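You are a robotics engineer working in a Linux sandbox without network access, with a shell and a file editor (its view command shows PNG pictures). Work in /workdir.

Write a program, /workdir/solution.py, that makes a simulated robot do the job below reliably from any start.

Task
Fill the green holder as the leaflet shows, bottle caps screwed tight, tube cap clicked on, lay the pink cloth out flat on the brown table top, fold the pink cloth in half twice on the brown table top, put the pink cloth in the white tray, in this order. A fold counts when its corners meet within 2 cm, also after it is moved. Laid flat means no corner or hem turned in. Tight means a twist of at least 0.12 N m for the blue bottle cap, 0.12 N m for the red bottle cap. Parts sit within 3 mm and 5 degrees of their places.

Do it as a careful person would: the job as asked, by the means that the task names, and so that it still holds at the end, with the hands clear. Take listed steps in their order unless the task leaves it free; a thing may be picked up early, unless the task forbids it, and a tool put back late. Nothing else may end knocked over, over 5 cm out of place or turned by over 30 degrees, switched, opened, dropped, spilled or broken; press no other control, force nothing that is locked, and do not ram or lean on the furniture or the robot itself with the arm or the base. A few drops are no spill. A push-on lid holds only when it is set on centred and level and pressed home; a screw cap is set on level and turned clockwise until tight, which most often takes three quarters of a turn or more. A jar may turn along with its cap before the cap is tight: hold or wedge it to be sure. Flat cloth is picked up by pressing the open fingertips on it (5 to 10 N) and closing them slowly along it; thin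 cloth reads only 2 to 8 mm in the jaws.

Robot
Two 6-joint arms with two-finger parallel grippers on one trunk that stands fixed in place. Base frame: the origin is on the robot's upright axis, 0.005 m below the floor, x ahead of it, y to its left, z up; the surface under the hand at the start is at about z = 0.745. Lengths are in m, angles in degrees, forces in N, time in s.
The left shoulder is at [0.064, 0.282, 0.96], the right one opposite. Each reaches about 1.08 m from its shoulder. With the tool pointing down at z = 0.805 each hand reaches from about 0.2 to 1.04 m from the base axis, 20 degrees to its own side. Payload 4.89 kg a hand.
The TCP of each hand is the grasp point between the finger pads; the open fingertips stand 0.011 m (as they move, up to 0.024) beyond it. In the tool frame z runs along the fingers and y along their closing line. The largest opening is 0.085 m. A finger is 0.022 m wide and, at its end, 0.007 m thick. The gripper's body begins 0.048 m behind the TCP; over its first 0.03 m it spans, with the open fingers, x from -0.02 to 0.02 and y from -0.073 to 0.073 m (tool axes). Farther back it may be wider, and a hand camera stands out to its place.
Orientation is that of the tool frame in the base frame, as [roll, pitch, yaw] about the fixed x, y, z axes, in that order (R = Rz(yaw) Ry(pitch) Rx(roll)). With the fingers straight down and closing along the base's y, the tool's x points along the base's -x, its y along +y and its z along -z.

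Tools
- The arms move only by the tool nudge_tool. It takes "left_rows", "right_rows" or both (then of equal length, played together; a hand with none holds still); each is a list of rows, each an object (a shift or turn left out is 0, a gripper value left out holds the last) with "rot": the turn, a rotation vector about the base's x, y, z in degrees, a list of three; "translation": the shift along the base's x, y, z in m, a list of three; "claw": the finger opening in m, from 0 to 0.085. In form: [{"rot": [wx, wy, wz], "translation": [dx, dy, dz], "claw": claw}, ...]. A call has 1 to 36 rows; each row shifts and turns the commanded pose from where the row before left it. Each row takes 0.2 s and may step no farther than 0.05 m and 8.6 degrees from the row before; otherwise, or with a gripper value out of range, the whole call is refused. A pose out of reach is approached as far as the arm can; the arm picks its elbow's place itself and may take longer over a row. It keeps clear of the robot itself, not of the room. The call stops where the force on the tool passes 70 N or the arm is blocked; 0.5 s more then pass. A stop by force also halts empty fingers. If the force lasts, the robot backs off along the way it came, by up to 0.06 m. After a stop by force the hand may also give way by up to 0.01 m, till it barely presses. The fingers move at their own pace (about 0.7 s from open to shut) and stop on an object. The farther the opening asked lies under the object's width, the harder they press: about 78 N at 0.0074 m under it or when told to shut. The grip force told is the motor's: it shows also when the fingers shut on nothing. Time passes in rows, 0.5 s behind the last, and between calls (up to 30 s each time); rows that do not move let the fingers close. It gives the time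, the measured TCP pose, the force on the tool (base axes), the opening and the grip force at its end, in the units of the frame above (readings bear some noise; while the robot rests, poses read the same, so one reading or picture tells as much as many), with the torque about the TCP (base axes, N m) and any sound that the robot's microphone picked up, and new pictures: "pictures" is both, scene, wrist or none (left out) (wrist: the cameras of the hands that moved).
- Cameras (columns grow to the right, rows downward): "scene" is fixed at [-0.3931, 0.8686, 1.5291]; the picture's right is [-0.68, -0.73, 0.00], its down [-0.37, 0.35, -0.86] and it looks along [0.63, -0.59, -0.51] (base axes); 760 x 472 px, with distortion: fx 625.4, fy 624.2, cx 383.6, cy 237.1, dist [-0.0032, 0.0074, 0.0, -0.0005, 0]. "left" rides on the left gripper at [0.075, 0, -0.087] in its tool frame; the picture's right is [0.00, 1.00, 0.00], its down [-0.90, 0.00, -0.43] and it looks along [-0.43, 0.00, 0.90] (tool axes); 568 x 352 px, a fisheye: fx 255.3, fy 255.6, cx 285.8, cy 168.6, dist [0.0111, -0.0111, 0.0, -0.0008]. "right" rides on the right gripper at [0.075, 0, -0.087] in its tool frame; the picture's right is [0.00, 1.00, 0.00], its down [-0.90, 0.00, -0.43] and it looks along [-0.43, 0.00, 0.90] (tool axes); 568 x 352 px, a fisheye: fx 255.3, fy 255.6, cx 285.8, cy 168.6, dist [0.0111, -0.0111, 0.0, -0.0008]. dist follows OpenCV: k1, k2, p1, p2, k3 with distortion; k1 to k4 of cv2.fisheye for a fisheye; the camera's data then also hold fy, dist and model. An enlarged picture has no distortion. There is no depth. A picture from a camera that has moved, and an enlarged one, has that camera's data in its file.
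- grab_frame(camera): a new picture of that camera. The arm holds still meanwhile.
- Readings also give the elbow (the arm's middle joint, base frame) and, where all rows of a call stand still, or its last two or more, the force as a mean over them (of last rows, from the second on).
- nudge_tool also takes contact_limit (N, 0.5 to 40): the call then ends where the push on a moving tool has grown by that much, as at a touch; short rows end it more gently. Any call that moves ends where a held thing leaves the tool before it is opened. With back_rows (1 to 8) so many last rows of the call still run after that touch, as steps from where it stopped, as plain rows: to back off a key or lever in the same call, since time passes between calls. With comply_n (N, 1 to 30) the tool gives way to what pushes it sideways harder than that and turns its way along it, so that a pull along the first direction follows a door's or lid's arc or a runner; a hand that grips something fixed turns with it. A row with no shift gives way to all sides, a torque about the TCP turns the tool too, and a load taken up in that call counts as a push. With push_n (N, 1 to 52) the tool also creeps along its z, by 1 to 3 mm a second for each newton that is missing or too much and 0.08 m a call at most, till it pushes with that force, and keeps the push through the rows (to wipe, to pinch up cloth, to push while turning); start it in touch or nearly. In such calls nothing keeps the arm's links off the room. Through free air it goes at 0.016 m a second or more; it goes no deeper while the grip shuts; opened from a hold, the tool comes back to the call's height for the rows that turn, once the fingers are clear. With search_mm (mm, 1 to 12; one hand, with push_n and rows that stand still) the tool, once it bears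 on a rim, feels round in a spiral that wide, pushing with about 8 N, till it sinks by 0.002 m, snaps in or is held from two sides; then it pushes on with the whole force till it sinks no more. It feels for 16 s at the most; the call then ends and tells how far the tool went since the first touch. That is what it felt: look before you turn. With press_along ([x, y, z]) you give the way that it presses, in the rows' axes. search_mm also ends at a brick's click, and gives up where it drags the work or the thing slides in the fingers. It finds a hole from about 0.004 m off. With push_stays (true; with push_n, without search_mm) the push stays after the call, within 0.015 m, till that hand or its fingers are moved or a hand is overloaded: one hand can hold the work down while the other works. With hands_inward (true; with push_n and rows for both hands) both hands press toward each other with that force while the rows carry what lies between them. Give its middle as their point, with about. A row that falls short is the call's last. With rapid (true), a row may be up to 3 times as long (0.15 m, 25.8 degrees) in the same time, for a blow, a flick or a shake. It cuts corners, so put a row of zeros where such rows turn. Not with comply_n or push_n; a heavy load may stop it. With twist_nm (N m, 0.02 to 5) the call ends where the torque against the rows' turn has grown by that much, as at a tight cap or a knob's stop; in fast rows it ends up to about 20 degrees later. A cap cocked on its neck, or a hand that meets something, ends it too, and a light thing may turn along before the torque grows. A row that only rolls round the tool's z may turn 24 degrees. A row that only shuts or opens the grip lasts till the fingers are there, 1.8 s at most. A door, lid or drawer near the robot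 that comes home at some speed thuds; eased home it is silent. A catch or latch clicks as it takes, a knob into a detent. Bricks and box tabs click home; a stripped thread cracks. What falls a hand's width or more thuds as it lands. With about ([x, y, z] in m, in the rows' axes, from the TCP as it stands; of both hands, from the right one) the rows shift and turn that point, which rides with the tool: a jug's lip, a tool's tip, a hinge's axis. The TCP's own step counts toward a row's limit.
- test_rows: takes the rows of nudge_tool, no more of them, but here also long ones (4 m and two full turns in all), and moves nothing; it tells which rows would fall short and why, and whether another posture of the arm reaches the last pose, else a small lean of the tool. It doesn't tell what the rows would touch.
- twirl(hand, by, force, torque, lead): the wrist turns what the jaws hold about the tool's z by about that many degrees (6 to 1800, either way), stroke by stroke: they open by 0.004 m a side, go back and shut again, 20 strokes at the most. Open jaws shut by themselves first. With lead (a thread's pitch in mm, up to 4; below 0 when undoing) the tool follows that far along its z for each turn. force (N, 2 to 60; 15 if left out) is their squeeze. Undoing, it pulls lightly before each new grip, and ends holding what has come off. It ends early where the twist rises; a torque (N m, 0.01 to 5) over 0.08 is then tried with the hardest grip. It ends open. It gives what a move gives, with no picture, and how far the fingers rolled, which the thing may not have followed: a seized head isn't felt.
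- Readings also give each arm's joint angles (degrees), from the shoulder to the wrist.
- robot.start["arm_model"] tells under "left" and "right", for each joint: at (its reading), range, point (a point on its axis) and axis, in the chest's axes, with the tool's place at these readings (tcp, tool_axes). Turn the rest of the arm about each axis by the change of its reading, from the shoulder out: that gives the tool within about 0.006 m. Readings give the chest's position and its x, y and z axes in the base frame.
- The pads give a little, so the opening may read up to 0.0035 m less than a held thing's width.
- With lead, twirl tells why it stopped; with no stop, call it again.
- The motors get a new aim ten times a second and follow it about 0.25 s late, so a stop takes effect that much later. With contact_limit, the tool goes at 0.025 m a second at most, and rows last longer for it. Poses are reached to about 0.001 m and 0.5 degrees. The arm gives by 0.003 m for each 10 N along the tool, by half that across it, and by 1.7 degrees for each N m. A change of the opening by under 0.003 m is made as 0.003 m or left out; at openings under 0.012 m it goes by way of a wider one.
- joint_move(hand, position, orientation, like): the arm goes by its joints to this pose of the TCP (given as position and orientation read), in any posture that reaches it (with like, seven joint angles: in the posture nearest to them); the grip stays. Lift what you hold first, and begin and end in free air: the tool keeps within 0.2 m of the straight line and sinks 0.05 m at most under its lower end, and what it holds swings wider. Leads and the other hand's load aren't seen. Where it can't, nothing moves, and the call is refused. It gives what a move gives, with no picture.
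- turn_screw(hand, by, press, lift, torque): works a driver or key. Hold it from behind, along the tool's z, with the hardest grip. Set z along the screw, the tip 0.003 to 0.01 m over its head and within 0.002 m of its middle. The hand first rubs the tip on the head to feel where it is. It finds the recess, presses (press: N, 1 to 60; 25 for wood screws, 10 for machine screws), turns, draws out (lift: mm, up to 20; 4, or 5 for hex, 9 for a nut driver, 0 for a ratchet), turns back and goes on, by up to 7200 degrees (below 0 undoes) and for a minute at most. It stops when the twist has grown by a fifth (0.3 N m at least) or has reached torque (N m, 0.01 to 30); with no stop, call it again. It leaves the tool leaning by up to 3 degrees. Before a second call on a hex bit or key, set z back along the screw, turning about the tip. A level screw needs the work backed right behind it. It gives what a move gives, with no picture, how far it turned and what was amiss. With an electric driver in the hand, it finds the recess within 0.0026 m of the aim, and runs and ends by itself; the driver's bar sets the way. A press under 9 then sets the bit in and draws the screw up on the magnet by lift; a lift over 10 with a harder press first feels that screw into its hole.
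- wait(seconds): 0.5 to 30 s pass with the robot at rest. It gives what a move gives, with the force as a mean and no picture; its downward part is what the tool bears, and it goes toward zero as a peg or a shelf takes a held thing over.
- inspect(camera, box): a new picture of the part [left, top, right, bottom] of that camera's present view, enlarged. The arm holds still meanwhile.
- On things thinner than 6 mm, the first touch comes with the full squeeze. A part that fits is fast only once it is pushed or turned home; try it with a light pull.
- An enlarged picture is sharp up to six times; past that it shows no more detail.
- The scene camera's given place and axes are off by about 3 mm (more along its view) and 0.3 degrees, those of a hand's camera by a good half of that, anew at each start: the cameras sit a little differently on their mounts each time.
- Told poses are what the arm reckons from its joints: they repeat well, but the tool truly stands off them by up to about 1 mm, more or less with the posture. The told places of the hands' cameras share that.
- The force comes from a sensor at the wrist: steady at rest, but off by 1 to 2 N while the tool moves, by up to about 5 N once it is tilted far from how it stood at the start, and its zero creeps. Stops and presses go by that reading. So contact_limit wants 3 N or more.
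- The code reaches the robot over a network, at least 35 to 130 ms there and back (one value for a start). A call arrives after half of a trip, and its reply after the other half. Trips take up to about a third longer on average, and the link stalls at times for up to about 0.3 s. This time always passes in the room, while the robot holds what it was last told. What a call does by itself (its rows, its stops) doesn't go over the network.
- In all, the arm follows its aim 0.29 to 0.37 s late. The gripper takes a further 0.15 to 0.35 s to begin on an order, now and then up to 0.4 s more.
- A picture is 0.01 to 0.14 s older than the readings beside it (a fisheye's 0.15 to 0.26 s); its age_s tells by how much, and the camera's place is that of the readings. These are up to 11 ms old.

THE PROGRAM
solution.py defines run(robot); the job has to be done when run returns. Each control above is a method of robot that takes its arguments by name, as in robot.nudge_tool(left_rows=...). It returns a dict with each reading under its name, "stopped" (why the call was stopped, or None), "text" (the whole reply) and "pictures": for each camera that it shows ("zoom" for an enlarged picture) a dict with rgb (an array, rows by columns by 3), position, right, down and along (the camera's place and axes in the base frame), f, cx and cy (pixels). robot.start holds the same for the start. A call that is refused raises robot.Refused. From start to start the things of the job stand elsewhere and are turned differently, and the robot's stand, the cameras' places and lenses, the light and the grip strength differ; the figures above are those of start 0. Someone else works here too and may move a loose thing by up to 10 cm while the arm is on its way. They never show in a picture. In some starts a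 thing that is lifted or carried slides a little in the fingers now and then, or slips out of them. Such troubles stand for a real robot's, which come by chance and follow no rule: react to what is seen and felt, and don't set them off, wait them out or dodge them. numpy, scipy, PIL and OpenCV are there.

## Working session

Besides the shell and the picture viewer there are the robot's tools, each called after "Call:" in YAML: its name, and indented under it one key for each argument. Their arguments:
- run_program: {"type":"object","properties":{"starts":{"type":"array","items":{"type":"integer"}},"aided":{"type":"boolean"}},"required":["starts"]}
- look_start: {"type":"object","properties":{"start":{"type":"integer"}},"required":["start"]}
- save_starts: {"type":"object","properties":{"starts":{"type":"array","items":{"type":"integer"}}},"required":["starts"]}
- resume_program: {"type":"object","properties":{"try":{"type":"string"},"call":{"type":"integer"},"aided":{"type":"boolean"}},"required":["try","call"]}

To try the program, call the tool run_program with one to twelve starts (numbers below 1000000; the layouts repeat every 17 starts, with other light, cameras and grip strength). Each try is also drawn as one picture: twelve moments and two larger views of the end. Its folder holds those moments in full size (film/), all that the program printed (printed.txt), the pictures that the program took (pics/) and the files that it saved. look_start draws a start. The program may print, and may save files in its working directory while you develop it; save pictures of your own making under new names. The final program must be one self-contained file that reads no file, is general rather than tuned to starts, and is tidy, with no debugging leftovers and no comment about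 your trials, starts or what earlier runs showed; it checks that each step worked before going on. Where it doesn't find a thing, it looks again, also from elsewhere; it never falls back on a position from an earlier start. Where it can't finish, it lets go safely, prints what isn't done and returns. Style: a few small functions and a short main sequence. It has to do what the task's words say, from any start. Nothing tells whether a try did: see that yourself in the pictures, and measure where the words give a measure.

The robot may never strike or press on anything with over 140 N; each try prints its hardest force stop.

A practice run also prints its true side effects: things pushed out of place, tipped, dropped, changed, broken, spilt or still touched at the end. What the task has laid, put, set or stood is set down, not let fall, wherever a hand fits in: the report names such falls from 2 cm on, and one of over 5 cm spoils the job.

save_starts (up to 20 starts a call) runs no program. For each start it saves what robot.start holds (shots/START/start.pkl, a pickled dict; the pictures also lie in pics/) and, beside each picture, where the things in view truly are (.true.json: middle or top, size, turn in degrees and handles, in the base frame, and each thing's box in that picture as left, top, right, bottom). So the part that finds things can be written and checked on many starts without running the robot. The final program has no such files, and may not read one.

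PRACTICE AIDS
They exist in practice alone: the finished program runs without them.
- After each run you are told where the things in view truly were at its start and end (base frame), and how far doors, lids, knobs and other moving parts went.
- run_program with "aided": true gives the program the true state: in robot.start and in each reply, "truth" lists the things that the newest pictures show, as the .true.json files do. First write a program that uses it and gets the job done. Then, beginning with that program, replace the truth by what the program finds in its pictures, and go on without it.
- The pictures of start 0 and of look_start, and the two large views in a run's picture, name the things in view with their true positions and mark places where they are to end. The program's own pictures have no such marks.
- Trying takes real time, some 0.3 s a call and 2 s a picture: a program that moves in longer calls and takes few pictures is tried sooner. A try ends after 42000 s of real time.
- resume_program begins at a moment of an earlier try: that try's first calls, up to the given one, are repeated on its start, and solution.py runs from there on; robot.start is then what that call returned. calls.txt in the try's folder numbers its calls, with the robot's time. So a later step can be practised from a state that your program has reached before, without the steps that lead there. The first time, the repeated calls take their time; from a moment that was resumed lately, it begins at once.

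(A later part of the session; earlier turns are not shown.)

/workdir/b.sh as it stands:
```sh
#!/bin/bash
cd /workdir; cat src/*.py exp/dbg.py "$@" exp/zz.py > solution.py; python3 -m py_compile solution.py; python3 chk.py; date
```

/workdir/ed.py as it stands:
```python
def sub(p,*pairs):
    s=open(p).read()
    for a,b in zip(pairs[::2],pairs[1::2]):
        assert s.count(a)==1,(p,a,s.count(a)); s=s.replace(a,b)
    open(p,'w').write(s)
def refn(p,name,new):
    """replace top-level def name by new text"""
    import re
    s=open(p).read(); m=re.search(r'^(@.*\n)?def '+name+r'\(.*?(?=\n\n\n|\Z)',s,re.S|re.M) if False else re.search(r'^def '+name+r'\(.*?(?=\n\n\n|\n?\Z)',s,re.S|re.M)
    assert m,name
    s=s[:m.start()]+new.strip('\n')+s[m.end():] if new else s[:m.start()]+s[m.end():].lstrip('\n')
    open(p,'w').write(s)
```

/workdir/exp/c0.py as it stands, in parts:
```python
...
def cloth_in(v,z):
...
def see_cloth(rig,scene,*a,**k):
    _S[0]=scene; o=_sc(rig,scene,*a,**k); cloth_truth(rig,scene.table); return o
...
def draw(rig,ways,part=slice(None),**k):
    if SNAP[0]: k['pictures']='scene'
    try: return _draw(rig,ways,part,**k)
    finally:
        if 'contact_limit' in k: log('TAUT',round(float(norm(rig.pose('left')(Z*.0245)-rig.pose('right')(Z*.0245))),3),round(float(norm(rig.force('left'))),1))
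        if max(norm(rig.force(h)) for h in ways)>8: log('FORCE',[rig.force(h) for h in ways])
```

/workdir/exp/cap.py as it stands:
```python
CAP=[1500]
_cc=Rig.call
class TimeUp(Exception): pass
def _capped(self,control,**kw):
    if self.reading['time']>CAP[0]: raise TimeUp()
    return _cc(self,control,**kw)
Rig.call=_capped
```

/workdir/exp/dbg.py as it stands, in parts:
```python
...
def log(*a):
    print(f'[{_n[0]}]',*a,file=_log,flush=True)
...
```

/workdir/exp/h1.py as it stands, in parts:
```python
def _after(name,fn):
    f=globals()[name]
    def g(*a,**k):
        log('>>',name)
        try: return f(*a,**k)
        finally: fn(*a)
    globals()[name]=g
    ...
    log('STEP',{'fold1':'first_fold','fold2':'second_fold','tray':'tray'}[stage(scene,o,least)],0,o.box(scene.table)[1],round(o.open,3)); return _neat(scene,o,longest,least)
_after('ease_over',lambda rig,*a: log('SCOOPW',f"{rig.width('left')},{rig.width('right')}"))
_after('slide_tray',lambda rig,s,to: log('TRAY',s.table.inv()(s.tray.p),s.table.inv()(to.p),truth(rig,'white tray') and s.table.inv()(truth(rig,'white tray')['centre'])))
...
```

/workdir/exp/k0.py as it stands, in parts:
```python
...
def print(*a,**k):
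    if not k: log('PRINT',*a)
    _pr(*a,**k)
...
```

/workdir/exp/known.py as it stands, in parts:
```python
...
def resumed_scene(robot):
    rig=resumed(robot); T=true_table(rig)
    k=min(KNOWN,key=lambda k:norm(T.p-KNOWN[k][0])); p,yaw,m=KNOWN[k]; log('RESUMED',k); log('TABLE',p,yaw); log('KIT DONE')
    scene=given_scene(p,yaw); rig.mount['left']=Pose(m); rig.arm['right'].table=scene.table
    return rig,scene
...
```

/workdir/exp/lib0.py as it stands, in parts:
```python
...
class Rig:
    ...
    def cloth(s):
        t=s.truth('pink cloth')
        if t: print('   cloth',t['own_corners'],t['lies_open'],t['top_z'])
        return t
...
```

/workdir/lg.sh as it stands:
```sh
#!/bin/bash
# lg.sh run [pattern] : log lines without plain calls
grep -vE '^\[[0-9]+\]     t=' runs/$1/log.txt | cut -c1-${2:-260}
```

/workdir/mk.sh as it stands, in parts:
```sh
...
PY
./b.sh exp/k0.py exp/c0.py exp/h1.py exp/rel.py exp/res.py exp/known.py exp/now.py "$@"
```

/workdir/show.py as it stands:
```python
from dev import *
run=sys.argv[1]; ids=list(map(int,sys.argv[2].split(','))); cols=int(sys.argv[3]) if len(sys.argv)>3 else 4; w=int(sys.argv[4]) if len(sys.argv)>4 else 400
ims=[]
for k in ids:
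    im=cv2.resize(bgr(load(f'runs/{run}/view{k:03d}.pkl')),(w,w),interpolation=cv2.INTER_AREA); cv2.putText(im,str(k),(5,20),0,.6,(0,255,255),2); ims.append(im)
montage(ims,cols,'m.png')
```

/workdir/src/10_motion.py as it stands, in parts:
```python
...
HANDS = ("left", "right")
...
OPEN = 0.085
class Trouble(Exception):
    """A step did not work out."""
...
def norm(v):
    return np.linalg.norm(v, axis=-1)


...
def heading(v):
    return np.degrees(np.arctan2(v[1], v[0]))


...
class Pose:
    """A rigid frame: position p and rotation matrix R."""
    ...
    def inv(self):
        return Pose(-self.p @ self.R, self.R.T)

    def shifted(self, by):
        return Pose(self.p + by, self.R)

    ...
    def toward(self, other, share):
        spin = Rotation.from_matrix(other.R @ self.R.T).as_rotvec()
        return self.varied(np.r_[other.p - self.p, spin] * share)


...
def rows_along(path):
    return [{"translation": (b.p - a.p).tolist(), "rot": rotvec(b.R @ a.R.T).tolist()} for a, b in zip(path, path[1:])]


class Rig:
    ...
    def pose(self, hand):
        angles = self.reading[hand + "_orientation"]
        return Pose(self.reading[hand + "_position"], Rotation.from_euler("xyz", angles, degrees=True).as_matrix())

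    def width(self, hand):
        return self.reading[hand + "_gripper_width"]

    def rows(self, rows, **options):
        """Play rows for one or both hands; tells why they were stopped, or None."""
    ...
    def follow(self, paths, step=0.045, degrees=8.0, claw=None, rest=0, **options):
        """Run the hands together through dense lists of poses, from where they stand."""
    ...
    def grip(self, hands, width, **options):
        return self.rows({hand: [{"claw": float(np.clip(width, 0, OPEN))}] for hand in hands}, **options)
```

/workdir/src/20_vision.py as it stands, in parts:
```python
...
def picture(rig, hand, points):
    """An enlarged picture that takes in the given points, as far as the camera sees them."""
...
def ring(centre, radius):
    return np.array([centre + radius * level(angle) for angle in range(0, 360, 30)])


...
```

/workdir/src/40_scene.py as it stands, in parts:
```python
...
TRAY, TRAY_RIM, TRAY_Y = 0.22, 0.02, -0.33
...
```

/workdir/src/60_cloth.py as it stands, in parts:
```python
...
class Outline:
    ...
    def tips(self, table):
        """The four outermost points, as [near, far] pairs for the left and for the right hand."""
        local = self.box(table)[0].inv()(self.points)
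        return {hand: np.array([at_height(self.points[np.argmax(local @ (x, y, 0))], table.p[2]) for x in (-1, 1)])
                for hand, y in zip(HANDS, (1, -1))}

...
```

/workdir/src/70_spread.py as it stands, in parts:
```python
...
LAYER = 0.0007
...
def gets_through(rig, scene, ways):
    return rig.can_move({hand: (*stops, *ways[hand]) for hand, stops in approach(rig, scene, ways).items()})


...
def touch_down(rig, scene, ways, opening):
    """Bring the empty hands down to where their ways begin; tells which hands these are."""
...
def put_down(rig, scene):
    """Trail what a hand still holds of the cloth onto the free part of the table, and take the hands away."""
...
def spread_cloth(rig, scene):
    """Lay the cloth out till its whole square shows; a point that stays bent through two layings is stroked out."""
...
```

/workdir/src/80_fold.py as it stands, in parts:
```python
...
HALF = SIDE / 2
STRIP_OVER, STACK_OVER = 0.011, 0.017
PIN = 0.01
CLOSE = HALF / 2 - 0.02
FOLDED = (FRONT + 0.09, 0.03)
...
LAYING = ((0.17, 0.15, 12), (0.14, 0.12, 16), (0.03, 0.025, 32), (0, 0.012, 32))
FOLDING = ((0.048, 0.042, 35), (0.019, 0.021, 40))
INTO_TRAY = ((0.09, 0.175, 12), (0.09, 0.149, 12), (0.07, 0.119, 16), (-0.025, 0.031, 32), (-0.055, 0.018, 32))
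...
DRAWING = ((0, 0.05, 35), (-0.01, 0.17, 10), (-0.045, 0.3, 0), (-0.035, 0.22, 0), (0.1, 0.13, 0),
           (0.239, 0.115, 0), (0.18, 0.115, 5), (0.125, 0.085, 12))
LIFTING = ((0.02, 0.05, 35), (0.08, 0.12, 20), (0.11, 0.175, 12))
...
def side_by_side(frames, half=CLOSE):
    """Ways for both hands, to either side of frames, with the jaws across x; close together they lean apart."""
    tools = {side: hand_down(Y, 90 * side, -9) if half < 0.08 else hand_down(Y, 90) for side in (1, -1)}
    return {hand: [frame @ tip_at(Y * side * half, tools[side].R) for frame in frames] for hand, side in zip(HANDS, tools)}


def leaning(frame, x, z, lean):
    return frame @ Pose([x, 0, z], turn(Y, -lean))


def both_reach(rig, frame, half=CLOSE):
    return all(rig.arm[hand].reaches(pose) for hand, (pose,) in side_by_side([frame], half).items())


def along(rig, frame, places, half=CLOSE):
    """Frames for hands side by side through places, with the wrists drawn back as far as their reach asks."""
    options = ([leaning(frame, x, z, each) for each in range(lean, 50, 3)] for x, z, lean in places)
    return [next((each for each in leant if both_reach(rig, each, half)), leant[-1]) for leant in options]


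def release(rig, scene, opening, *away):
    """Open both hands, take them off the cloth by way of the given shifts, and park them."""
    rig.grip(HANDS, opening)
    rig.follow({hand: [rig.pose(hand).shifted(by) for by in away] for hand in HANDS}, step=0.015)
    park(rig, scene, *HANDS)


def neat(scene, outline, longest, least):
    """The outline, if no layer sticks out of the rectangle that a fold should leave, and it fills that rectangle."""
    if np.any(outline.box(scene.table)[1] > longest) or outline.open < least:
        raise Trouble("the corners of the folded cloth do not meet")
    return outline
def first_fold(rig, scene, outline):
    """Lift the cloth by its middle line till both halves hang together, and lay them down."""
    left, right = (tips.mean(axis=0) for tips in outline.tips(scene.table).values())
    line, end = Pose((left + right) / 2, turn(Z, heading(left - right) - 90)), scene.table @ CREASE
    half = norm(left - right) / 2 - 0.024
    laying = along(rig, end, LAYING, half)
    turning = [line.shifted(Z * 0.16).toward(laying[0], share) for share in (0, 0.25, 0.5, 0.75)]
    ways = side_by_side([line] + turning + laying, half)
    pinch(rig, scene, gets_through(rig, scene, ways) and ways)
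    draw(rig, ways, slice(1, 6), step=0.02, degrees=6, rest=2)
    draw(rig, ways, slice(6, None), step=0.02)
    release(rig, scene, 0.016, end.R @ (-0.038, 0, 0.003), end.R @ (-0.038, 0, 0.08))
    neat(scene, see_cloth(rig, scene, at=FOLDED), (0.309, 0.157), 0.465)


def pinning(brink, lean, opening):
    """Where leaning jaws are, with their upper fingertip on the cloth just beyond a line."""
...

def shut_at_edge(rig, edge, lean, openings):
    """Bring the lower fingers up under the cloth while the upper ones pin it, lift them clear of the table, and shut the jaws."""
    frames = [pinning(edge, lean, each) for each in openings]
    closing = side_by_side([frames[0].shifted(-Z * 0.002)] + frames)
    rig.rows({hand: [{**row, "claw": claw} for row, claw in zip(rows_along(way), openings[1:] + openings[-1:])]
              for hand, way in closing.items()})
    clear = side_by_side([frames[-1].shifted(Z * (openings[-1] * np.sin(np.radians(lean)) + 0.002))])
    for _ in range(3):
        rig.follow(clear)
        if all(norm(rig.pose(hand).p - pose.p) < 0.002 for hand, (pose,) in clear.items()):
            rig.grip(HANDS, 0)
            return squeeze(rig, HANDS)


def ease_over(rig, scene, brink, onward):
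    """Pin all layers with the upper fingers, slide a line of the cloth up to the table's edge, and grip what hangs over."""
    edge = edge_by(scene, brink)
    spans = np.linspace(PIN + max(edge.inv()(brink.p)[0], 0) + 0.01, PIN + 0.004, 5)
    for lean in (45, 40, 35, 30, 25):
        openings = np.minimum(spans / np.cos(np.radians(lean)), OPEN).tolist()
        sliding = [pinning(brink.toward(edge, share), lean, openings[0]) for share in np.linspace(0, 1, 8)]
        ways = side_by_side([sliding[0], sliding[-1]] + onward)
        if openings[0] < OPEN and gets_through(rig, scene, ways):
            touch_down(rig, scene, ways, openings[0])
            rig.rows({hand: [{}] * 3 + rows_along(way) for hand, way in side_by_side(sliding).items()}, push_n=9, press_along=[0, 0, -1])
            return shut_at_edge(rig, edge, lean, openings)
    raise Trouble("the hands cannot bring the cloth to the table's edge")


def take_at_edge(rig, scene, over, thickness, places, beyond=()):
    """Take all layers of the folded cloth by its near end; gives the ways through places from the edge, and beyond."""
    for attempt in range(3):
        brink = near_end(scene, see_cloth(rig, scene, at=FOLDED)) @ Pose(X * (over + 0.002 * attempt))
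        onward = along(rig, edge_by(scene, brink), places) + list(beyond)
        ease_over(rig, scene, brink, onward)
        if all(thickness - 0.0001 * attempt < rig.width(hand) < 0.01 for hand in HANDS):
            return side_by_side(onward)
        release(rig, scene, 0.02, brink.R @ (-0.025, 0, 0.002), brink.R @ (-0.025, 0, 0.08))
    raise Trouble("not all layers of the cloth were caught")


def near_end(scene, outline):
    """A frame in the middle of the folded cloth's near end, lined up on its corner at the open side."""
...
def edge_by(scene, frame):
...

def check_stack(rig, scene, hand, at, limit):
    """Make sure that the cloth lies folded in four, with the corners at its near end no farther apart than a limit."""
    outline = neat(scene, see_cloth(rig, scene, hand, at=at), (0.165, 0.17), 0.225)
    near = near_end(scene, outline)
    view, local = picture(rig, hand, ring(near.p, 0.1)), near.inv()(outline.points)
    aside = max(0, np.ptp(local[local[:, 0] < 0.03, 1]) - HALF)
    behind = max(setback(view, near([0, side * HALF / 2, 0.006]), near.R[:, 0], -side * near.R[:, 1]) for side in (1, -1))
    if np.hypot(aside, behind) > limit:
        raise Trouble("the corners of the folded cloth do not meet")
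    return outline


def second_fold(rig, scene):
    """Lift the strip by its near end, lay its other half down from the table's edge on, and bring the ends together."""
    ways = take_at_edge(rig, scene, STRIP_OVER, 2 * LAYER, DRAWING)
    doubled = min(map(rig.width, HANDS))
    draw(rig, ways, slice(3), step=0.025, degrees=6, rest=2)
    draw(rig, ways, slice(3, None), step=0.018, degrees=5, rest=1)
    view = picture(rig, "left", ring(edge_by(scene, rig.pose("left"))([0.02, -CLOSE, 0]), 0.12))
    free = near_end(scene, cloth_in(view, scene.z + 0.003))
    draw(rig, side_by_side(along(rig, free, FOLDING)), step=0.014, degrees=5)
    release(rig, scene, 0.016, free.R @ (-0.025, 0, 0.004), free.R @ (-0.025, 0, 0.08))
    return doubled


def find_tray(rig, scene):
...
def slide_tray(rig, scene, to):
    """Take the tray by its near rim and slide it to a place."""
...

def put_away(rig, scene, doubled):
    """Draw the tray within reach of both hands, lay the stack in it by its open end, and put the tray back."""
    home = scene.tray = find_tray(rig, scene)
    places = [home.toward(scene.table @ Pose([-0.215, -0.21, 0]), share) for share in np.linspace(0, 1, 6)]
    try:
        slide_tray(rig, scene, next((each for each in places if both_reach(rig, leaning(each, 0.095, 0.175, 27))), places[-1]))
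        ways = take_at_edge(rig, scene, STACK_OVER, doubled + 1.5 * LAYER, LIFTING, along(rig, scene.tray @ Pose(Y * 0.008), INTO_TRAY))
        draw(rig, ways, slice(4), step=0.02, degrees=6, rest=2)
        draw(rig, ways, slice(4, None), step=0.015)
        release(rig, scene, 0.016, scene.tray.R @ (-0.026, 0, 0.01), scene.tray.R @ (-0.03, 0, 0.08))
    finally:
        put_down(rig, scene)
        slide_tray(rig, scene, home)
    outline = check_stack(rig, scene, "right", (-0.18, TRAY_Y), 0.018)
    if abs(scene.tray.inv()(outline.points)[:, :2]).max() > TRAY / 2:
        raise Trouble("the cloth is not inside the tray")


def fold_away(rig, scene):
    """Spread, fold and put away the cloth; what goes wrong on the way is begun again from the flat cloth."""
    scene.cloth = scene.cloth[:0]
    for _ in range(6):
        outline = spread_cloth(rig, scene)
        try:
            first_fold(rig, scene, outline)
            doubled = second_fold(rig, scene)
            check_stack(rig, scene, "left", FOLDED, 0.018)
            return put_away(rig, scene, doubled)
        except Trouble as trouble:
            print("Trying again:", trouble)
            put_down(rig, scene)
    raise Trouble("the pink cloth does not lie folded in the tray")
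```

```bash
cd /workdir && grep -E "REL|push_n" runs/093_start149/log.txt | cut -c1-330
```

```text
[2] REL fold2 [[-2, 1, -5], [-8, -5, -2], [6, 3, 0], [3, 2, 6]] max 16 [-0.3266  0.0944]
[5]     t=753.5 w=21 nudge {'push_n': 30, 'press_along': [0, 0, -1]} l:[0.4753, -0.0222, 0.7377] [133.2, 6.4, 82.2] F[5.5, 0.3, 14.7] T[0.02, -0.33, -0.2] w0.0772 g9.3 r:[0.4729, -0.1381, 0.7349] [-133.7, 6.3, -84.7] F[2.3, -0.2, 10.8] T[-0.01, -0.16, 0.15] w0.076 g5.4 
[6] REL push30 [[3, 1, -5], [-6, -5, -1], [3, 2, -2], [-1, 2, 8]] max 14 [-0.3318  0.0941]
[7]     t=755.7 w=34 nudge {'push_n': 20, 'press_along': [0, 0, -1]} l:[0.465, -0.0225, 0.7336] [132.5, 6.5, 82.3] F[9.6, 0.9, 18.5] T[0.03, -0.68, -0.18] w0.0768 g13.0 r:[0.4623, -0.138, 0.7324] [-132.8, 6.3, -84.6] F[6.8, 0.2, 20.7] T[-0.04, -0.48, 0.15] w0.0765 g11.7 
[8] REL push20 [[10, 1, -4], [-7, -5, -1], [0, 2, -2], [-4, 2, 7]] max 19 [-0.3388  0.0941]
[9]     t=758.0 w=50 nudge {'push_n': 14, 'press_along': [0, 0, -1]} l:[0.4518, -0.0223, 0.734] [133.0, 6.4, 82.3] F[7.4, 1.0, 12.2] T[-0.01, -0.6, -0.12] w0.0765 g9.9 r:[0.4497, -0.1381, 0.7331] [-133.4, 6.3, -84.7] F[4.6, 0.0, 13.7] T[-0.04, -0.27, 0.1] w0.076 g7.6 
[10] REL push14 [[15, 1, -6], [-7, -5, -4], [0, 2, -4], [-8, 1, 13]] max 29 [-0.3433  0.0946]
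```

```bash
cd /workdir
for d in runs/090_start*; do echo "== $d"; grep -E "CLOTH|FLAT|REL fold|NEAREND" $d/log.txt | grep -B1 -A7 -m1 FLAT | cut -c1-150 | awk 'NR==1||NR==3||NR==5||NR==7||NR==8'; done
```

```text
== runs/090_start136
[265] CLOTH  [[-0.295, -0.186, 0.006], [-0.001, -0.17, 0.005], [-0.018, 0.126, 0.002], [-0.312, 0.108, 0.01]] 0.99 0.754
[278] CLOTH  [[-0.053, 0.092, 0.003], [-0.056, 0.095, 0.012], [-0.348, 0.097, 0.003], [-0.349, 0.096, 0.002]] 0.49 0.763
[280] CLOTH  [[-0.053, 0.092, 0.003], [-0.056, 0.095, 0.012], [-0.348, 0.097, 0.003], [-0.349, 0.096, 0.002]] 0.49 0.763
[280] CLOTH  [[-0.053, 0.092, 0.003], [-0.056, 0.095, 0.012], [-0.348, 0.097, 0.003], [-0.349, 0.096, 0.002]] 0.49 0.763
[292] NEAREND [[-344.0, 91.0], [-345.0, -59.0]]
== runs/090_start137
[305] CLOTH  [[-0.033, -0.166, 0.003], [-0.018, 0.125, 0.001], [-0.307, 0.144, 0.001], [-0.325, -0.149, 0.001]] 0.95 0.756
[318] CLOTH  [[-0.056, 0.097, 0.006], [-0.347, 0.096, 0.001], [-0.351, 0.09, 0.003], [-0.055, 0.094, 0.001]] 0.5 0.757
[320] CLOTH  [[-0.056, 0.097, 0.006], [-0.347, 0.096, 0.001], [-0.351, 0.09, 0.003], [-0.055, 0.094, 0.001]] 0.5 0.757
[320] CLOTH  [[-0.056, 0.097, 0.006], [-0.347, 0.096, 0.001], [-0.351, 0.09, 0.003], [-0.055, 0.094, 0.001]] 0.5 0.757
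[331] NEAREND [[-337.0, 85.0], [-334.0, -65.0]]
== runs/090_start139
[277] CLOTH  [[-0.307, 0.139, 0.002], [-0.01, 0.133, 0.005], [-0.017, -0.163, 0.006], [-0.311, -0.157, 0.002]] 0.99 0.741
[290] CLOTH  [[-0.349, 0.098, 0.002], [-0.35, 0.096, 0.008], [-0.054, 0.099, 0.008], [-0.055, 0.096, 0.002]] 0.5 0.743
[292] CLOTH  [[-0.349, 0.098, 0.002], [-0.35, 0.096, 0.008], [-0.054, 0.099, 0.008], [-0.055, 0.096, 0.002]] 0.5 0.743
[292] CLOTH  [[-0.349, 0.098, 0.002], [-0.35, 0.096, 0.008], [-0.054, 0.099, 0.008], [-0.055, 0.096, 0.002]] 0.5 0.743
[303] NEAREND [[-324.0, 108.0], [-333.0, -42.0]]
== runs/090_start140
[242] CLOTH  [[-0.297, -0.182, 0.005], [-0.32, 0.113, 0.006], [-0.023, 0.131, 0.004], [-0.007, -0.16, 0.002]] 0.97 0.751
[255] CLOTH  [[-0.053, 0.091, 0.001], [-0.35, 0.095, 0.001], [-0.349, 0.097, 0.01], [-0.058, 0.095, 0.007]] 0.5 0.755
[257] CLOTH  [[-0.053, 0.091, 0.001], [-0.35, 0.095, 0.001], [-0.349, 0.097, 0.01], [-0.058, 0.095, 0.007]] 0.5 0.755
[257] CLOTH  [[-0.053, 0.091, 0.001], [-0.35, 0.095, 0.001], [-0.349, 0.097, 0.01], [-0.058, 0.095, 0.007]] 0.5 0.755
[268] NEAREND [[-343.0, 94.0], [-341.0, -56.0]]
== runs/090_start142
[332] CLOTH  [[-0.29, -0.185, 0.015], [-0.313, 0.102, 0.007], [-0.021, 0.123, 0.009], [-0.003, -0.168, 0.002]] 0.96 0.756
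[345] CLOTH  [[-0.056, 0.089, 0.001], [-0.344, 0.095, 0.003], [-0.35, 0.098, 0.011], [-0.059, 0.094, 0.004]] 0.5 0.757
[347] CLOTH  [[-0.056, 0.089, 0.001], [-0.344, 0.095, 0.003], [-0.35, 0.098, 0.011], [-0.059, 0.094, 0.004]] 0.5 0.757
[347] CLOTH  [[-0.056, 0.089, 0.001], [-0.344, 0.095, 0.003], [-0.35, 0.098, 0.011], [-0.059, 0.094, 0.004]] 0.5 0.757
[358] NEAREND [[-345.0, 85.0], [-345.0, -65.0]]
== runs/090_start144
[236] CLOTH  [[-0.036, 0.126, 0.003], [-0.035, -0.166, 0.001], [-0.331, -0.165, 0.006], [-0.328, 0.131, 0.001]] 0.98 0.74
[249] CLOTH  [[-0.345, 0.095, 0.009], [-0.056, 0.098, 0.006], [-0.053, 0.096, 0.001], [-0.346, 0.096, 0.006]] 0.49 0.747
[251] CLOTH  [[-0.345, 0.095, 0.009], [-0.056, 0.098, 0.006], [-0.053, 0.096, 0.001], [-0.346, 0.096, 0.006]] 0.49 0.747
[251] CLOTH  [[-0.345, 0.095, 0.009], [-0.056, 0.098, 0.006], [-0.053, 0.096, 0.001], [-0.346, 0.096, 0.006]] 0.49 0.747
[262] NEAREND [[-346.0, 81.0], [-336.0, -69.0]]
== runs/090_start145
[257] CLOTH  [[-0.016, -0.17, 0.002], [-0.016, 0.126, 0.003], [-0.313, 0.126, 0.002], [-0.311, -0.173, 0.005]] 0.99 0.745
[270] CLOTH  [[-0.056, 0.098, 0.002], [-0.351, 0.096, 0.008], [-0.35, 0.097, 0.006], [-0.053, 0.096, 0.002]] 0.51 0.748
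[272] CLOTH  [[-0.056, 0.098, 0.002], [-0.351, 0.096, 0.008], [-0.35, 0.097, 0.006], [-0.053, 0.096, 0.002]] 0.51 0.748
[272] CLOTH  [[-0.056, 0.098, 0.002], [-0.351, 0.096, 0.008], [-0.35, 0.097, 0.006], [-0.053, 0.096, 0.002]] 0.51 0.748
[286] CLOTH  [[-0.062, 0.093, 0.003], [-0.358, 0.096, 0.007], [-0.35, 0.097, 0.005], [-0.058, 0.092, 0.002]] 0.5 0.747
== runs/090_start148
[255] CLOTH  [[-0.022, -0.172, 0.001], [-0.008, 0.122, 0.005], [-0.305, 0.136, 0.001], [-0.319, -0.16, 0.001]] 0.99 0.753
[268] CLOTH  [[-0.055, 0.098, 0.003], [-0.348, 0.096, 0.011], [-0.35, 0.096, 0.005], [-0.053, 0.098, 0.001]] 0.5 0.758
[270] CLOTH  [[-0.055, 0.098, 0.003], [-0.348, 0.096, 0.011], [-0.35, 0.096, 0.005], [-0.053, 0.098, 0.001]] 0.5 0.758
[270] CLOTH  [[-0.055, 0.098, 0.003], [-0.348, 0.096, 0.011], [-0.35, 0.096, 0.005], [-0.053, 0.098, 0.001]] 0.5 0.758
[281] NEAREND [[-340.0, 95.0], [-343.0, -55.0]]
== runs/090_start149
[245] CLOTH  [[-0.029, 0.128, 0.01], [-0.036, -0.168, 0.002], [-0.332, -0.157, 0.005], [-0.324, 0.139, 0.002]] 0.99 0.758
[258] CLOTH  [[-0.351, 0.097, 0.012], [-0.056, 0.099, 0.005], [-0.055, 0.098, 0.002], [-0.352, 0.097, 0.001]] 0.51 0.76
[260] CLOTH  [[-0.351, 0.097, 0.012], [-0.056, 0.099, 0.005], [-0.055, 0.098, 0.002], [-0.352, 0.097, 0.001]] 0.51 0.76
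[260] CLOTH  [[-0.351, 0.097, 0.012], [-0.056, 0.099, 0.005], [-0.055, 0.098, 0.002], [-0.352, 0.097, 0.001]] 0.51 0.76
[271] NEAREND [[-327.0, 96.0], [-330.0, -54.0]]
== runs/090_start150
[569] CLOTH  [[-0.09, 0.139, 0.009], [-0.328, 0.094, 0.002], [-0.333, -0.159, 0.002], [-0.058, -0.137, 0.027]] 0.78 0.774
== runs/090_start151
[249] CLOTH  [[-0.294, 0.16, 0.003], [-0.001, 0.131, 0.001], [-0.03, -0.16, 0.008], [-0.327, -0.133, 0.001]] 0.98 0.75
[262] CLOTH  [[-0.349, 0.094, 0.001], [-0.349, 0.097, 0.002], [-0.055, 0.099, 0.012], [-0.055, 0.097, 0.01]] 0.51 0.759
[264] CLOTH  [[-0.349, 0.094, 0.001], [-0.349, 0.097, 0.002], [-0.055, 0.099, 0.012], [-0.055, 0.097, 0.01]] 0.51 0.759
[264] CLOTH  [[-0.349, 0.094, 0.001], [-0.349, 0.097, 0.002], [-0.055, 0.099, 0.012], [-0.055, 0.097, 0.01]] 0.51 0.759
[275] NEAREND [[-331.0, 112.0], [-345.0, -37.0]]
== runs/090_start152
[276] CLOTH  [[-0.032, -0.173, 0.0], [-0.009, 0.122, 0.004], [-0.304, 0.14, 0.0], [-0.327, -0.155, 0.006]] 0.99 0.756
[289] CLOTH  [[-0.055, 0.097, 0.002], [-0.35, 0.097, 0.006], [-0.349, 0.095, 0.0], [-0.051, 0.097, 0.0]] 0.52 0.759
[291] CLOTH  [[-0.055, 0.097, 0.002], [-0.35, 0.097, 0.006], [-0.349, 0.095, 0.0], [-0.051, 0.097, 0.0]] 0.52 0.759
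[291] CLOTH  [[-0.055, 0.097, 0.002], [-0.35, 0.097, 0.006], [-0.349, 0.095, 0.0], [-0.051, 0.097, 0.0]] 0.52 0.759
[304] CLOTH  [[-0.065, 0.096, 0.003], [-0.36, 0.095, 0.005], [-0.35, 0.095, 0.0], [-0.055, 0.096, 0.0]] 0.51 0.757
```

```bash
cd /workdir && for s in 145 152; do d=runs/090_start$s; echo "== $d"; grep -E "CLOTH|FLAT|SCOOPW|NEAREND" $d/log.txt | sed -n '/FLAT/,$p' | uniq | cut -c1-130 | grep -B3 -A1 SCOOPW | uniq | grep -v "^--" | awk '!s[$0]++' | head -24; done
```

```text
== runs/090_start145
[272] CLOTH  [[-0.056, 0.098, 0.002], [-0.351, 0.096, 0.008], [-0.35, 0.097, 0.006], [-0.053, 0.096, 0.002]] 0.51 0.748
[272] NEAREND [[-352.0, 98.0], [-349.0, -52.0]]
[281] SCOOPW 0.0016,0.0021
[286] CLOTH  [[-0.062, 0.093, 0.003], [-0.358, 0.096, 0.007], [-0.35, 0.097, 0.005], [-0.058, 0.092, 0.002]] 0.5 0.747
[286] NEAREND [[-359.0, 98.0], [-358.0, -52.0]]
[294] SCOOPW 0.0016,0.0021
[299] CLOTH  [[-0.064, 0.091, 0.003], [-0.359, 0.096, 0.008], [-0.351, 0.098, 0.005], [-0.06, 0.089, 0.002]] 0.5 0.747
[299] NEAREND [[-361.0, 98.0], [-360.0, -52.0]]
[306] SCOOPW 0.0016,0.0021
[316] CLOTH  [[-0.066, 0.089, 0.003], [-0.362, 0.095, 0.005], [-0.35, 0.099, 0.005], [-0.062, 0.087, 0.002]] 0.52 0.747
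[391] CLOTH  [[-0.053, 0.097, 0.003], [-0.352, 0.098, 0.003], [-0.348, 0.097, 0.002], [-0.051, 0.096, 0.002]] 0.52 0.747
[391] NEAREND [[-353.0, 98.0], [-348.0, -51.0]]
[398] SCOOPW 0.0016,0.0016
[403] CLOTH  [[-0.062, 0.095, 0.002], [-0.359, 0.095, -0.0], [-0.348, 0.097, 0.002], [-0.056, 0.094, 0.002]] 0.51 0.749
[403] NEAREND [[-360.0, 96.0], [-355.0, -54.0]]
[410] SCOOPW 0.0016,0.0016
[415] CLOTH  [[-0.065, 0.092, 0.002], [-0.361, 0.095, -0.0], [-0.349, 0.097, 0.002], [-0.06, 0.091, 0.002]] 0.51 0.749
[415] NEAREND [[-360.0, 95.0], [-360.0, -55.0]]
[423] SCOOPW 0.0016,0.0021
[433] CLOTH  [[-0.067, 0.092, 0.002], [-0.364, 0.093, -0.002], [-0.35, 0.098, 0.002], [-0.062, 0.09, 0.002]] 0.51 0.749
[549] CLOTH  [[-0.348, 0.096, 0.012], [-0.054, 0.096, 0.011], [-0.052, 0.094, 0.005], [-0.349, 0.097, 0.005]] 0.51 0.753
[549] NEAREND [[-351.0, 98.0], [-350.0, -52.0]]
[557] SCOOPW 0.0016,0.0021
[562] CLOTH  [[-0.357, 0.095, 0.012], [-0.062, 0.095, 0.011], [-0.058, 0.093, 0.005], [-0.35, 0.097, 0.006]] 0.5 0.754
== runs/090_start152
[291] CLOTH  [[-0.055, 0.097, 0.002], [-0.35, 0.097, 0.006], [-0.349, 0.095, 0.0], [-0.051, 0.097, 0.0]] 0.52 0.759
[291] NEAREND [[-352.0, 95.0], [-349.0, -55.0]]
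[299] SCOOPW 0.0017,0.0017
[304] CLOTH  [[-0.065, 0.096, 0.003], [-0.36, 0.095, 0.005], [-0.35, 0.095, 0.0], [-0.055, 0.096, 0.0]] 0.51 0.757
[304] NEAREND [[-361.0, 93.0], [-355.0, -57.0]]
[312] SCOOPW 0.0017,0.0017
[317] CLOTH  [[-0.067, 0.094, 0.003], [-0.362, 0.094, 0.004], [-0.35, 0.096, 0.0], [-0.058, 0.093, 0.0]] 0.51 0.757
[317] NEAREND [[-362.0, 91.0], [-359.0, -59.0]]
[325] SCOOPW 0.0017,0.002
[335] CLOTH  [[-0.068, 0.093, 0.003], [-0.363, 0.094, 0.002], [-0.35, 0.096, 0.0], [-0.059, 0.092, 0.0]] 0.51 0.756
[497] CLOTH  [[-0.059, 0.098, 0.012], [-0.051, 0.094, 0.0], [-0.349, 0.097, 0.001], [-0.352, 0.095, 0.002]] 0.51 0.762
[497] NEAREND [[-352.0, 94.0], [-347.0, -56.0]]
[505] SCOOPW 0.0017,0.0017
[510] CLOTH  [[-0.065, 0.093, 0.011], [-0.056, 0.091, 0.001], [-0.349, 0.097, 0.0], [-0.359, 0.097, 0.002]] 0.51 0.761
[510] NEAREND [[-359.0, 98.0], [-354.0, -52.0]]
[518] SCOOPW 0.0017,0.002
[523] CLOTH  [[-0.068, 0.092, 0.011], [-0.058, 0.09, 0.002], [-0.349, 0.097, 0.0], [-0.362, 0.096, 0.0]] 0.52 0.761
[523] NEAREND [[-361.0, 94.0], [-360.0, -56.0]]
[531] SCOOPW 0.0017,0.002
[541] CLOTH  [[-0.069, 0.092, 0.011], [-0.059, 0.09, 0.002], [-0.35, 0.097, 0.0], [-0.363, 0.095, -0.001]] 0.52 0.761
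```

```bash
cd /workdir
grep -h LEAN runs/090*/log.txt | awk '{print $3}' | sort | uniq -c; cp src/80_fold.py exp/80_v091.py
python3 - <<'E'
from ed import *
P='src/80_fold.py'
refn(P,'ease_over','''def pin(rig, scene, brink, onward=()):
    """Set the upper fingers on the cloth just beyond a line, with the lower ones past the table's edge; gives lean and opening."""
    edge = edge_by(scene, brink)
    for lean in (45, 40, 35, 30, 25):
        opening = float(edge.inv()(brink.p)[0] + 2 * PIN) / np.cos(np.radians(lean))
        ways = side_by_side([pinning(brink, lean, opening), pinning(edge, lean, opening), *onward])
        if opening < OPEN and gets_through(rig, scene, ways):
            touch_down(rig, scene, ways, opening)
            return lean, opening
    raise Trouble("the hands cannot get at the cloth from the table's edge")
''')
refn(P,'take_at_edge','''def take_at_edge(rig, scene, edge, onward, thickness):
    """Bring the lower fingers up under what hangs over the edge, lift them clear of the table and shut the jaws on all layers."""
    lean, opening = pin(rig, scene, edge, onward)
    openings = np.linspace(opening, 0.7 * opening, 5).tolist()
    frames = [pinning(edge, lean, each) for each in openings]
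    closing = side_by_side(frames)
    rig.rows({hand: [{**row, "claw": claw} for row, claw in zip([{}] + rows_along(way), openings[1:] + openings[-1:])]
              for hand, way in closing.items()})
    clear = side_by_side([frames[-1].shifted(Z * (openings[-1] * np.sin(np.radians(lean)) + 0.002))])
    for _ in range(3):
        rig.follow(clear)
        if all(norm(rig.pose(hand).p - pose.p) < 0.002 for hand, (pose,) in clear.items()):
            rig.grip(HANDS, 0)
            squeeze(rig, HANDS)
            break
    if not all(thickness < rig.width(hand) < 0.01 for hand in HANDS):
        release(rig, scene, 0.02, edge.R @ (-0.025, 0, 0.002), edge.R @ (-0.025, 0, 0.08))
        raise Trouble("not all layers of the cloth were caught")
    return side_by_side(onward)


def slide_stack(rig, scene, outline):
    """Slide the stack under the fingertips till its open end hangs over the edge; tells whether all layers came along.

    A bottom layer that clings to the table makes the spine swing round.
    """
    brink = near_end(scene, outline) @ Pose(X * STACK_OVER)
    edge, (lean, opening) = edge_by(scene, brink), pin(rig, scene, brink)
    ways = side_by_side([pinning(brink.toward(edge, share), lean, opening) for share in np.linspace(0, 1, 9)])
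    rig.rows({hand: [{}] * 3 + rows_along(way) for hand, way in ways.items()}, push_n=9, press_along=[0, 0, -1])
    release(rig, scene, opening, Z * 0.012, edge.R @ (-0.02, 0, 0.02), edge.R @ (-0.02, 0, 0.1))
    spines = (frame.inv()([far for _, far in each.tips(scene.table).values()])
              for frame, each in ((brink, outline), (edge, see_cloth(rig, scene, at=FOLDED))))
    return np.ptp([heading(left - right) for left, right in spines]) < 3.5
''')
refn(P,'shut_at_edge','')
refn(P,'second_fold','''def lay_free_end(rig, scene, ways):
    """Hang the strip in front of the table and draw it up over the edge; gives the frame of its free end."""
    draw(rig, ways, slice(-5), step=0.025, degrees=6, rest=2)
    draw(rig, ways, slice(-5, None), step=0.018, degrees=5, rest=1)
    view = picture(rig, "left", ring(edge_by(scene, rig.pose("left"))([0.02, -CLOSE, 0]), 0.12))
    return near_end(scene, cloth_in(view, scene.z + 0.003))


def second_fold(rig, scene, outline, overhang):
    """Lift the strip by its near end, lay its other half down and bring the ends together; gives the strip's thickness."""
    held = near_end(scene, outline)
    edge = edge_by(scene, held)
    ways = take_at_edge(rig, scene, edge, along(rig, edge, DRAWING), 2 * LAYER)
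    doubled, free = min(map(rig.width, HANDS)), lay_free_end(rig, scene, ways)
    if overhang:
        backs = edge.inv()(free([Y * CLOSE, -Y * CLOSE]))[:, :1] * edge.R[:, 0] + edge.R[:, 0] * STACK_OVER
        shorter = {hand: way[2:5] + [pose.shifted(-back) for pose in way[5:]] for (hand, way), back in zip(ways.items(), backs)}
        free = edge_by(scene, lay_free_end(rig, scene, shorter)) @ Pose(-X * STACK_OVER)
    draw(rig, side_by_side(along(rig, free @ held.inv() @ edge, FOLDING)), step=0.014, degrees=5)
    release(rig, scene, 0.016, free.R @ (-0.025, 0, 0.004), free.R @ (-0.025, 0, 0.08))
    return doubled
''')
refn(P,'put_away','''def put_away(rig, scene, home, thickness):
    """Draw the tray within reach of both hands, lay the stack in it by its open end, and put the tray back."""
    places = [home.toward(scene.table @ Pose([-0.215, -0.21, 0]), share) for share in np.linspace(0, 1, 6)]
    scene.tray = find_tray(rig, scene)
    try:
        slide_tray(rig, scene, next((each for each in places if both_reach(rig, leaning(each, 0.095, 0.175, 27))), places[-1]))
        edge = edge_by(scene, near_end(scene, see_cloth(rig, scene, at=FOLDED)))
        onward = along(rig, edge, LIFTING) + along(rig, scene.tray @ Pose(Y * 0.008), INTO_TRAY)
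        ways = take_at_edge(rig, scene, edge, onward, thickness)
        draw(rig, ways, slice(4), step=0.02, degrees=6, rest=2)
        draw(rig, ways, slice(4, None), step=0.015)
        release(rig, scene, 0.016, scene.tray.R @ (-0.026, 0, 0.01), scene.tray.R @ (-0.03, 0, 0.08))
    finally:
        put_down(rig, scene)
        slide_tray(rig, scene, home)
    outline = check_stack(rig, scene, "right", (-0.18, TRAY_Y))
    if abs(scene.tray.inv()(outline.points)[:, :2]).max() > TRAY / 2:
        raise Trouble("the cloth is not inside the tray")
''')
refn(P,'fold_away','''def fold_away(rig, scene):
    """Spread, fold and put away the cloth; what goes wrong on the way is begun again from the flat cloth.

    The fingers get under the stack only at the table's edge. If it does not slide there, it is folded there.
    """
    scene.cloth, home, slides = scene.cloth[:0], find_tray(rig, scene), True
    for _ in range(6):
        outline = spread_cloth(rig, scene)
        try:
            doubled = second_fold(rig, scene, first_fold(rig, scene, outline), overhang=not slides)
            outline = check_stack(rig, scene, "left", FOLDED)
            if slides and not slide_stack(rig, scene, outline):
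                slides = False
                raise Trouble("the cloth's layers slid apart")
            return put_away(rig, scene, home, max(0.003, doubled + 1.5 * LAYER))
        except Trouble as trouble:
            print("Trying again:", trouble)
            put_down(rig, scene)
    raise Trouble("the pink cloth does not lie folded in the tray")
''')
sub(P,'def check_stack(rig, scene, hand, at, limit):\n    """Make sure that the cloth lies folded in four, with the corners at its near end no farther apart than a limit."""','def check_stack(rig, scene, hand, at):\n    """Make sure that the cloth lies folded in four, with the corners at its near end together; gives its outline."""',
 'np.hypot(aside, behind) > limit','np.hypot(aside, behind) > 0.018',
 '    neat(scene, see_cloth(rig, scene, at=FOLDED), (0.309, 0.157), 0.465)','    return neat(scene, see_cloth(rig, scene, at=FOLDED), (0.309, 0.157), 0.465)',
 'FOLDING = ((0.048, 0.042, 35), (0.019, 0.021, 40))','FOLDING = ((0.035, 0.042, 35), (0.006, 0.021, 40))',
 '(0.239, 0.115, 0), (0.18, 0.115, 5), (0.125, 0.085, 12))','(0.247, 0.115, 0), (0.188, 0.115, 5), (0.133, 0.085, 12))',
 'STRIP_OVER, STACK_OVER = 0.011, 0.017','STRIP_OVER, STACK_OVER = 0.012, 0.017')
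import re
s=open(P).read(); open(P,'w').write(s[:2]+re.sub(r'\n{4,}','\n\n\n',s[2:]))
sub('exp/h1.py',"_after('ease_over',lambda rig,*a: log('SCOOPW',f\"{rig.width('left')},{rig.width('right')}\"))","""_sq=squeeze
def squeeze(rig,hands):
    _sq(rig,hands)
    if sys._getframe(1).f_code.co_name=='take_at_edge': log('SCOOPW',f"{rig.width('left')},{rig.width('right')}")
_ss=slide_stack
def slide_stack(rig,scene,outline):
    seen=[]; pt=np.ptp
    def spy(a,*b,**k):
        if isinstance(a,list) and len(a)==2 and np.ndim(a[0])==0: seen.append(a)
        return pt(a,*b,**k)
    np.ptp=spy
    try: r=_ss(rig,scene,outline)
    finally: np.ptp=pt
    log('SPINE',r,np.round(seen[-1],1)); return r""")
E
cat > exp/j4.py <<'E'
def run(robot):
    rig,scene=resumed_scene(robot); CAP[0]=rig.reading['time']+330
    home=find_tray(rig,scene)
    outline=spread_cloth(rig,scene)
    doubled=second_fold(rig,scene,first_fold(rig,scene,outline),overhang=True)
    check_stack(rig,scene,"left",FOLDED)
    put_away(rig,scene,home,max(0.003,doubled+1.5*LAYER))
E
./b.sh exp/k0.py exp/c0.py exp/h1.py exp/rel.py exp/cap.py exp/res.py exp/known.py exp/j4.py
```

```text
      1 37
      1 41
      8 42
     17 46
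     12 47
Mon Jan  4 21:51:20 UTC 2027
```

Call:
resume_program:
  try: "runs/047_start10"
  call: 224
  aided: true

```text
start 10: the program ran to its end; ended at 807 s after 96 calls; force stops 0; side effects: none; picture: runs/094_start10/film.png
truly, at the start (base frame, m): cleaner dropper bottle middle [0.646, 0.278, 0.777], turned -122.0 degrees; anti-static dropper bottle middle [0.571, 0.332, 0.777], turned -171.0 degrees; yellow dusting brush middle [0.522, 0.293, 0.744], turned 90.0 degrees; purple swab tube middle [0.527, 0.206, 0.773], turned 81.0 degrees; orange dust blower middle [0.648, -0.017, 0.783], turned -34.0 degrees; teal polishing block middle [0.588, 0.444, 0.763], turned 143.0 degrees; blue bottle cap middle [0.576, 0.174, 0.748], turned -175.0 degrees; red bottle cap middle [0.555, 0.037, 0.748], turned -148.0 degrees; white tube cap middle [0.656, 0.124, 0.745], turned 1.0 degrees; pink cloth middle [0.658, -0.137, 0.753], its own corners [[0.667, -0.08, 0.738], [0.727, -0.158, 0.738], [0.715, -0.253, 0.738], [0.602, -0.123, 0.742]], 29% lying open; brown table top top [0.774, -0.081, 0.737], turned -93.0 degrees; tray top [0.607, -0.403, 0.741], turned -93.0 degrees; white tray middle [0.607, -0.403, 0.747], turned -93.0 degrees; wiping kit leaflet middle [0.914, 0.103, 0.869], turned -92.0 degrees
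truly, at the end (base frame, m): cleaner dropper bottle middle [0.734, 0.335, 0.781], turned -91.0 degrees; anti-static dropper bottle middle [0.732, 0.289, 0.781], turned -92.0 degrees; yellow dusting brush middle [0.73, 0.255, 0.798], turned 103.0 degrees; purple swab tube middle [0.729, 0.225, 0.777], turned 21.0 degrees; orange dust blower middle [0.727, 0.183, 0.787], turned -68.0 degrees; teal polishing block middle [0.724, 0.136, 0.767], turned 87.0 degrees; blue bottle cap middle [0.734, 0.335, 0.815], turned -70.0 degrees; red bottle cap middle [0.732, 0.289, 0.815], turned -32.0 degrees; white tube cap middle [0.729, 0.225, 0.811], turned -61.0 degrees; pink cloth middle [0.629, -0.365, 0.75], its own corners [[0.543, -0.318, 0.742], [0.538, -0.317, 0.745], [0.651, -0.252, 0.763], [0.65, -0.256, 0.765]], 32% lying open; brown table top top [0.774, -0.081, 0.737], turned -93.0 degrees; tray top [0.61, -0.402, 0.741], turned -93.0 degrees; white tray middle [0.61, -0.402, 0.747], turned -93.0 degrees
```

```bash
cd /workdir; ./lg.sh 094_start10 160 | grep -vE "NOGO|OUTLINE" | uniq | tail -40
```

```text
[51] CLOTH  [[-0.256, 0.096, 0.096], [-0.256, 0.096, 0.099], [-0.362, 0.091, -0.025], [-0.362, 0.087, -0.023]] 0.3 0.835
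[57] CLOTH  [[-0.359, 0.094, 0.004], [-0.361, 0.095, 0.009], [-0.362, 0.091, -0.025], [-0.362, 0.087, -0.023]] 0.25 0.756
[57] REL fold2 [[-1, -1, -16], [-1, -5, -14], [2, 2, 13], [0, 3, 18]] max 34 [-0.3613  0.0916]
[57] STEP second_fold 0 [0.1394 0.1559] 0.231
[57] NEAREND [[-363.0, 94.0], [-365.0, -56.0]]
[57] CLOTH  [[-0.359, 0.094, 0.004], [-0.361, 0.095, 0.009], [-0.362, 0.091, -0.025], [-0.362, 0.087, -0.023]] 0.25 0.756
[58] SETBACK 4.0
[58] SETBACK 1.5
[60] >> slide_tray
[67] TRAY [-0.157 -0.306  0.   ] [-0.1604 -0.3054  0.    ] [-0.1591 -0.3075  0.0111]
[69] CLOTH  [[-0.359, 0.094, 0.004], [-0.361, 0.095, 0.009], [-0.362, 0.091, -0.025], [-0.362, 0.087, -0.023]] 0.25 0.756
[69] NEAREND [[-362.0, 94.0], [-365.0, -56.0]]
[69] CLOTH  [[-0.359, 0.094, 0.004], [-0.361, 0.095, 0.009], [-0.362, 0.091, -0.025], [-0.362, 0.087, -0.023]] 0.25 0.756
[77] SCOOPW 0.0043,0.0035
[86] >> slide_tray
[93] TRAY [-0.144  -0.3281  0.    ] [-0.1467 -0.3292  0.    ] [-0.146  -0.3289  0.0111]
[95] CLOTH  [[-0.217, -0.248, 0.006], [-0.222, -0.248, 0.009], [-0.113, -0.177, 0.027], [-0.113, -0.181, 0.029]] 0.32 0.774
[95] REL tray [[54, 36, 9], [53, 32, 11], [-51, -35, -12], [-56, -34, -9]] max 132 [-0.1663 -0.2135]
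[95] STEP tray 0 [0.1912 0.2214] 0.32
[95] CRASH Traceback (most recent call last):
  File "solution.py", line 2066, in run
    try: _run(robot)
         ~~~~^^^^^^^
  File "solution.py", line 2063, in run
    put_away(rig,scene,home,max(0.003,doubled+1.5*LAYER))
    ~~~~~~~~^^^^^^^^^^^^^^^^^^^^^^^^^^^^^^^^^^^^^^^^^^^^^
  File "solution.py", line 1763, in put_away
    outline = check_stack(rig, scene, "right", (-0.18, TRAY_Y))
  File "solution.py", line 1691, in check_stack
    outline = neat(scene, see_cloth(rig, scene, hand, at=at), (0.165, 0.17), 0.225)
  File "solution.py", line 2005, in neat
    rel(_R[0],stage(scene,o,least)); return _neat2(scene,o,longest,least)
                                            ~~~~~~^^^^^^^^^^^^^^^^^^^^^^^
  File "solution.py", line 1971, in neat
    log('STEP',{'fold1':'first_fold','fold2':'second_fold','tray':'tray'}[stage(scene,o,least)],0,o.box(scene.table)[1],round(o.open,3)); return _neat(scene,o,l
                                                                                                                                                 ~~~~~^^^^^^^^^^
  File "solution.py", line 1596, in neat
    raise Trouble("the corners of the folded cloth do not meet")
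<run_path>.Trouble: the corners of the folded cloth do not meet
```

```bash
cd /workdir && ./lg.sh 094_start10 160 | grep -vE "NOGO|OUTLINE" | uniq | head -28 | tail -16; head -3 runs/094_start10/log.txt | cut -c1-100; tail -22 runs/094_start10/log.txt | grep -o "w=[0-9]*" | tail -1; python3 show.py 094_start10 5,6,7,8,9,10 3 420
```

```text
[38] REL fold1 [[2, 0, 7], [2, -1, 1]] near [-0.3585  0.097 ]
[38] STEP first_fold 0 [0.2997 0.152 ] 0.488
[38] NEAREND [[-358.0, 97.0], [-357.0, -53.0]]
[38] CLOTH  [[-0.36, 0.097, 0.001], [-0.358, 0.097, 0.008], [-0.064, 0.098, 0.007], [-0.062, 0.097, 0.008]] 0.52 0.752
[45] SCOOPW 0.0023,0.0023
[48] NEAREND [[-324.0, 110.0], [-337.0, -39.0]]
[48] CLOTH  [[-0.218, 0.096, 0.096], [-0.218, 0.097, 0.099], [-0.326, 0.11, 0.003], [-0.328, 0.106, 0.003]] 0.31 0.835
[51] NEAREND [[-358.0, 93.0], [-347.0, -57.0]]
[51] CLOTH  [[-0.256, 0.096, 0.096], [-0.256, 0.096, 0.099], [-0.362, 0.091, -0.025], [-0.362, 0.087, -0.023]] 0.3 0.835
[57] CLOTH  [[-0.359, 0.094, 0.004], [-0.361, 0.095, 0.009], [-0.362, 0.091, -0.025], [-0.362, 0.087, -0.023]] 0.25 0.756
[57] REL fold2 [[-1, -1, -16], [-1, -5, -14], [2, 2, 13], [0, 3, 18]] max 34 [-0.3613  0.0916]
[57] STEP second_fold 0 [0.1394 0.1559] 0.231
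[57] NEAREND [[-363.0, 94.0], [-365.0, -56.0]]
[57] CLOTH  [[-0.359, 0.094, 0.004], [-0.361, 0.095, 0.009], [-0.362, 0.091, -0.025], [-0.362, 0.087, -0.023]] 0.25 0.756
[58] SETBACK 4.0
[58] SETBACK 1.5
[0] RESUMED 10
[0] TABLE [0.77226, -0.08081, 0.73586] -2.86
[0] KIT DONE
```

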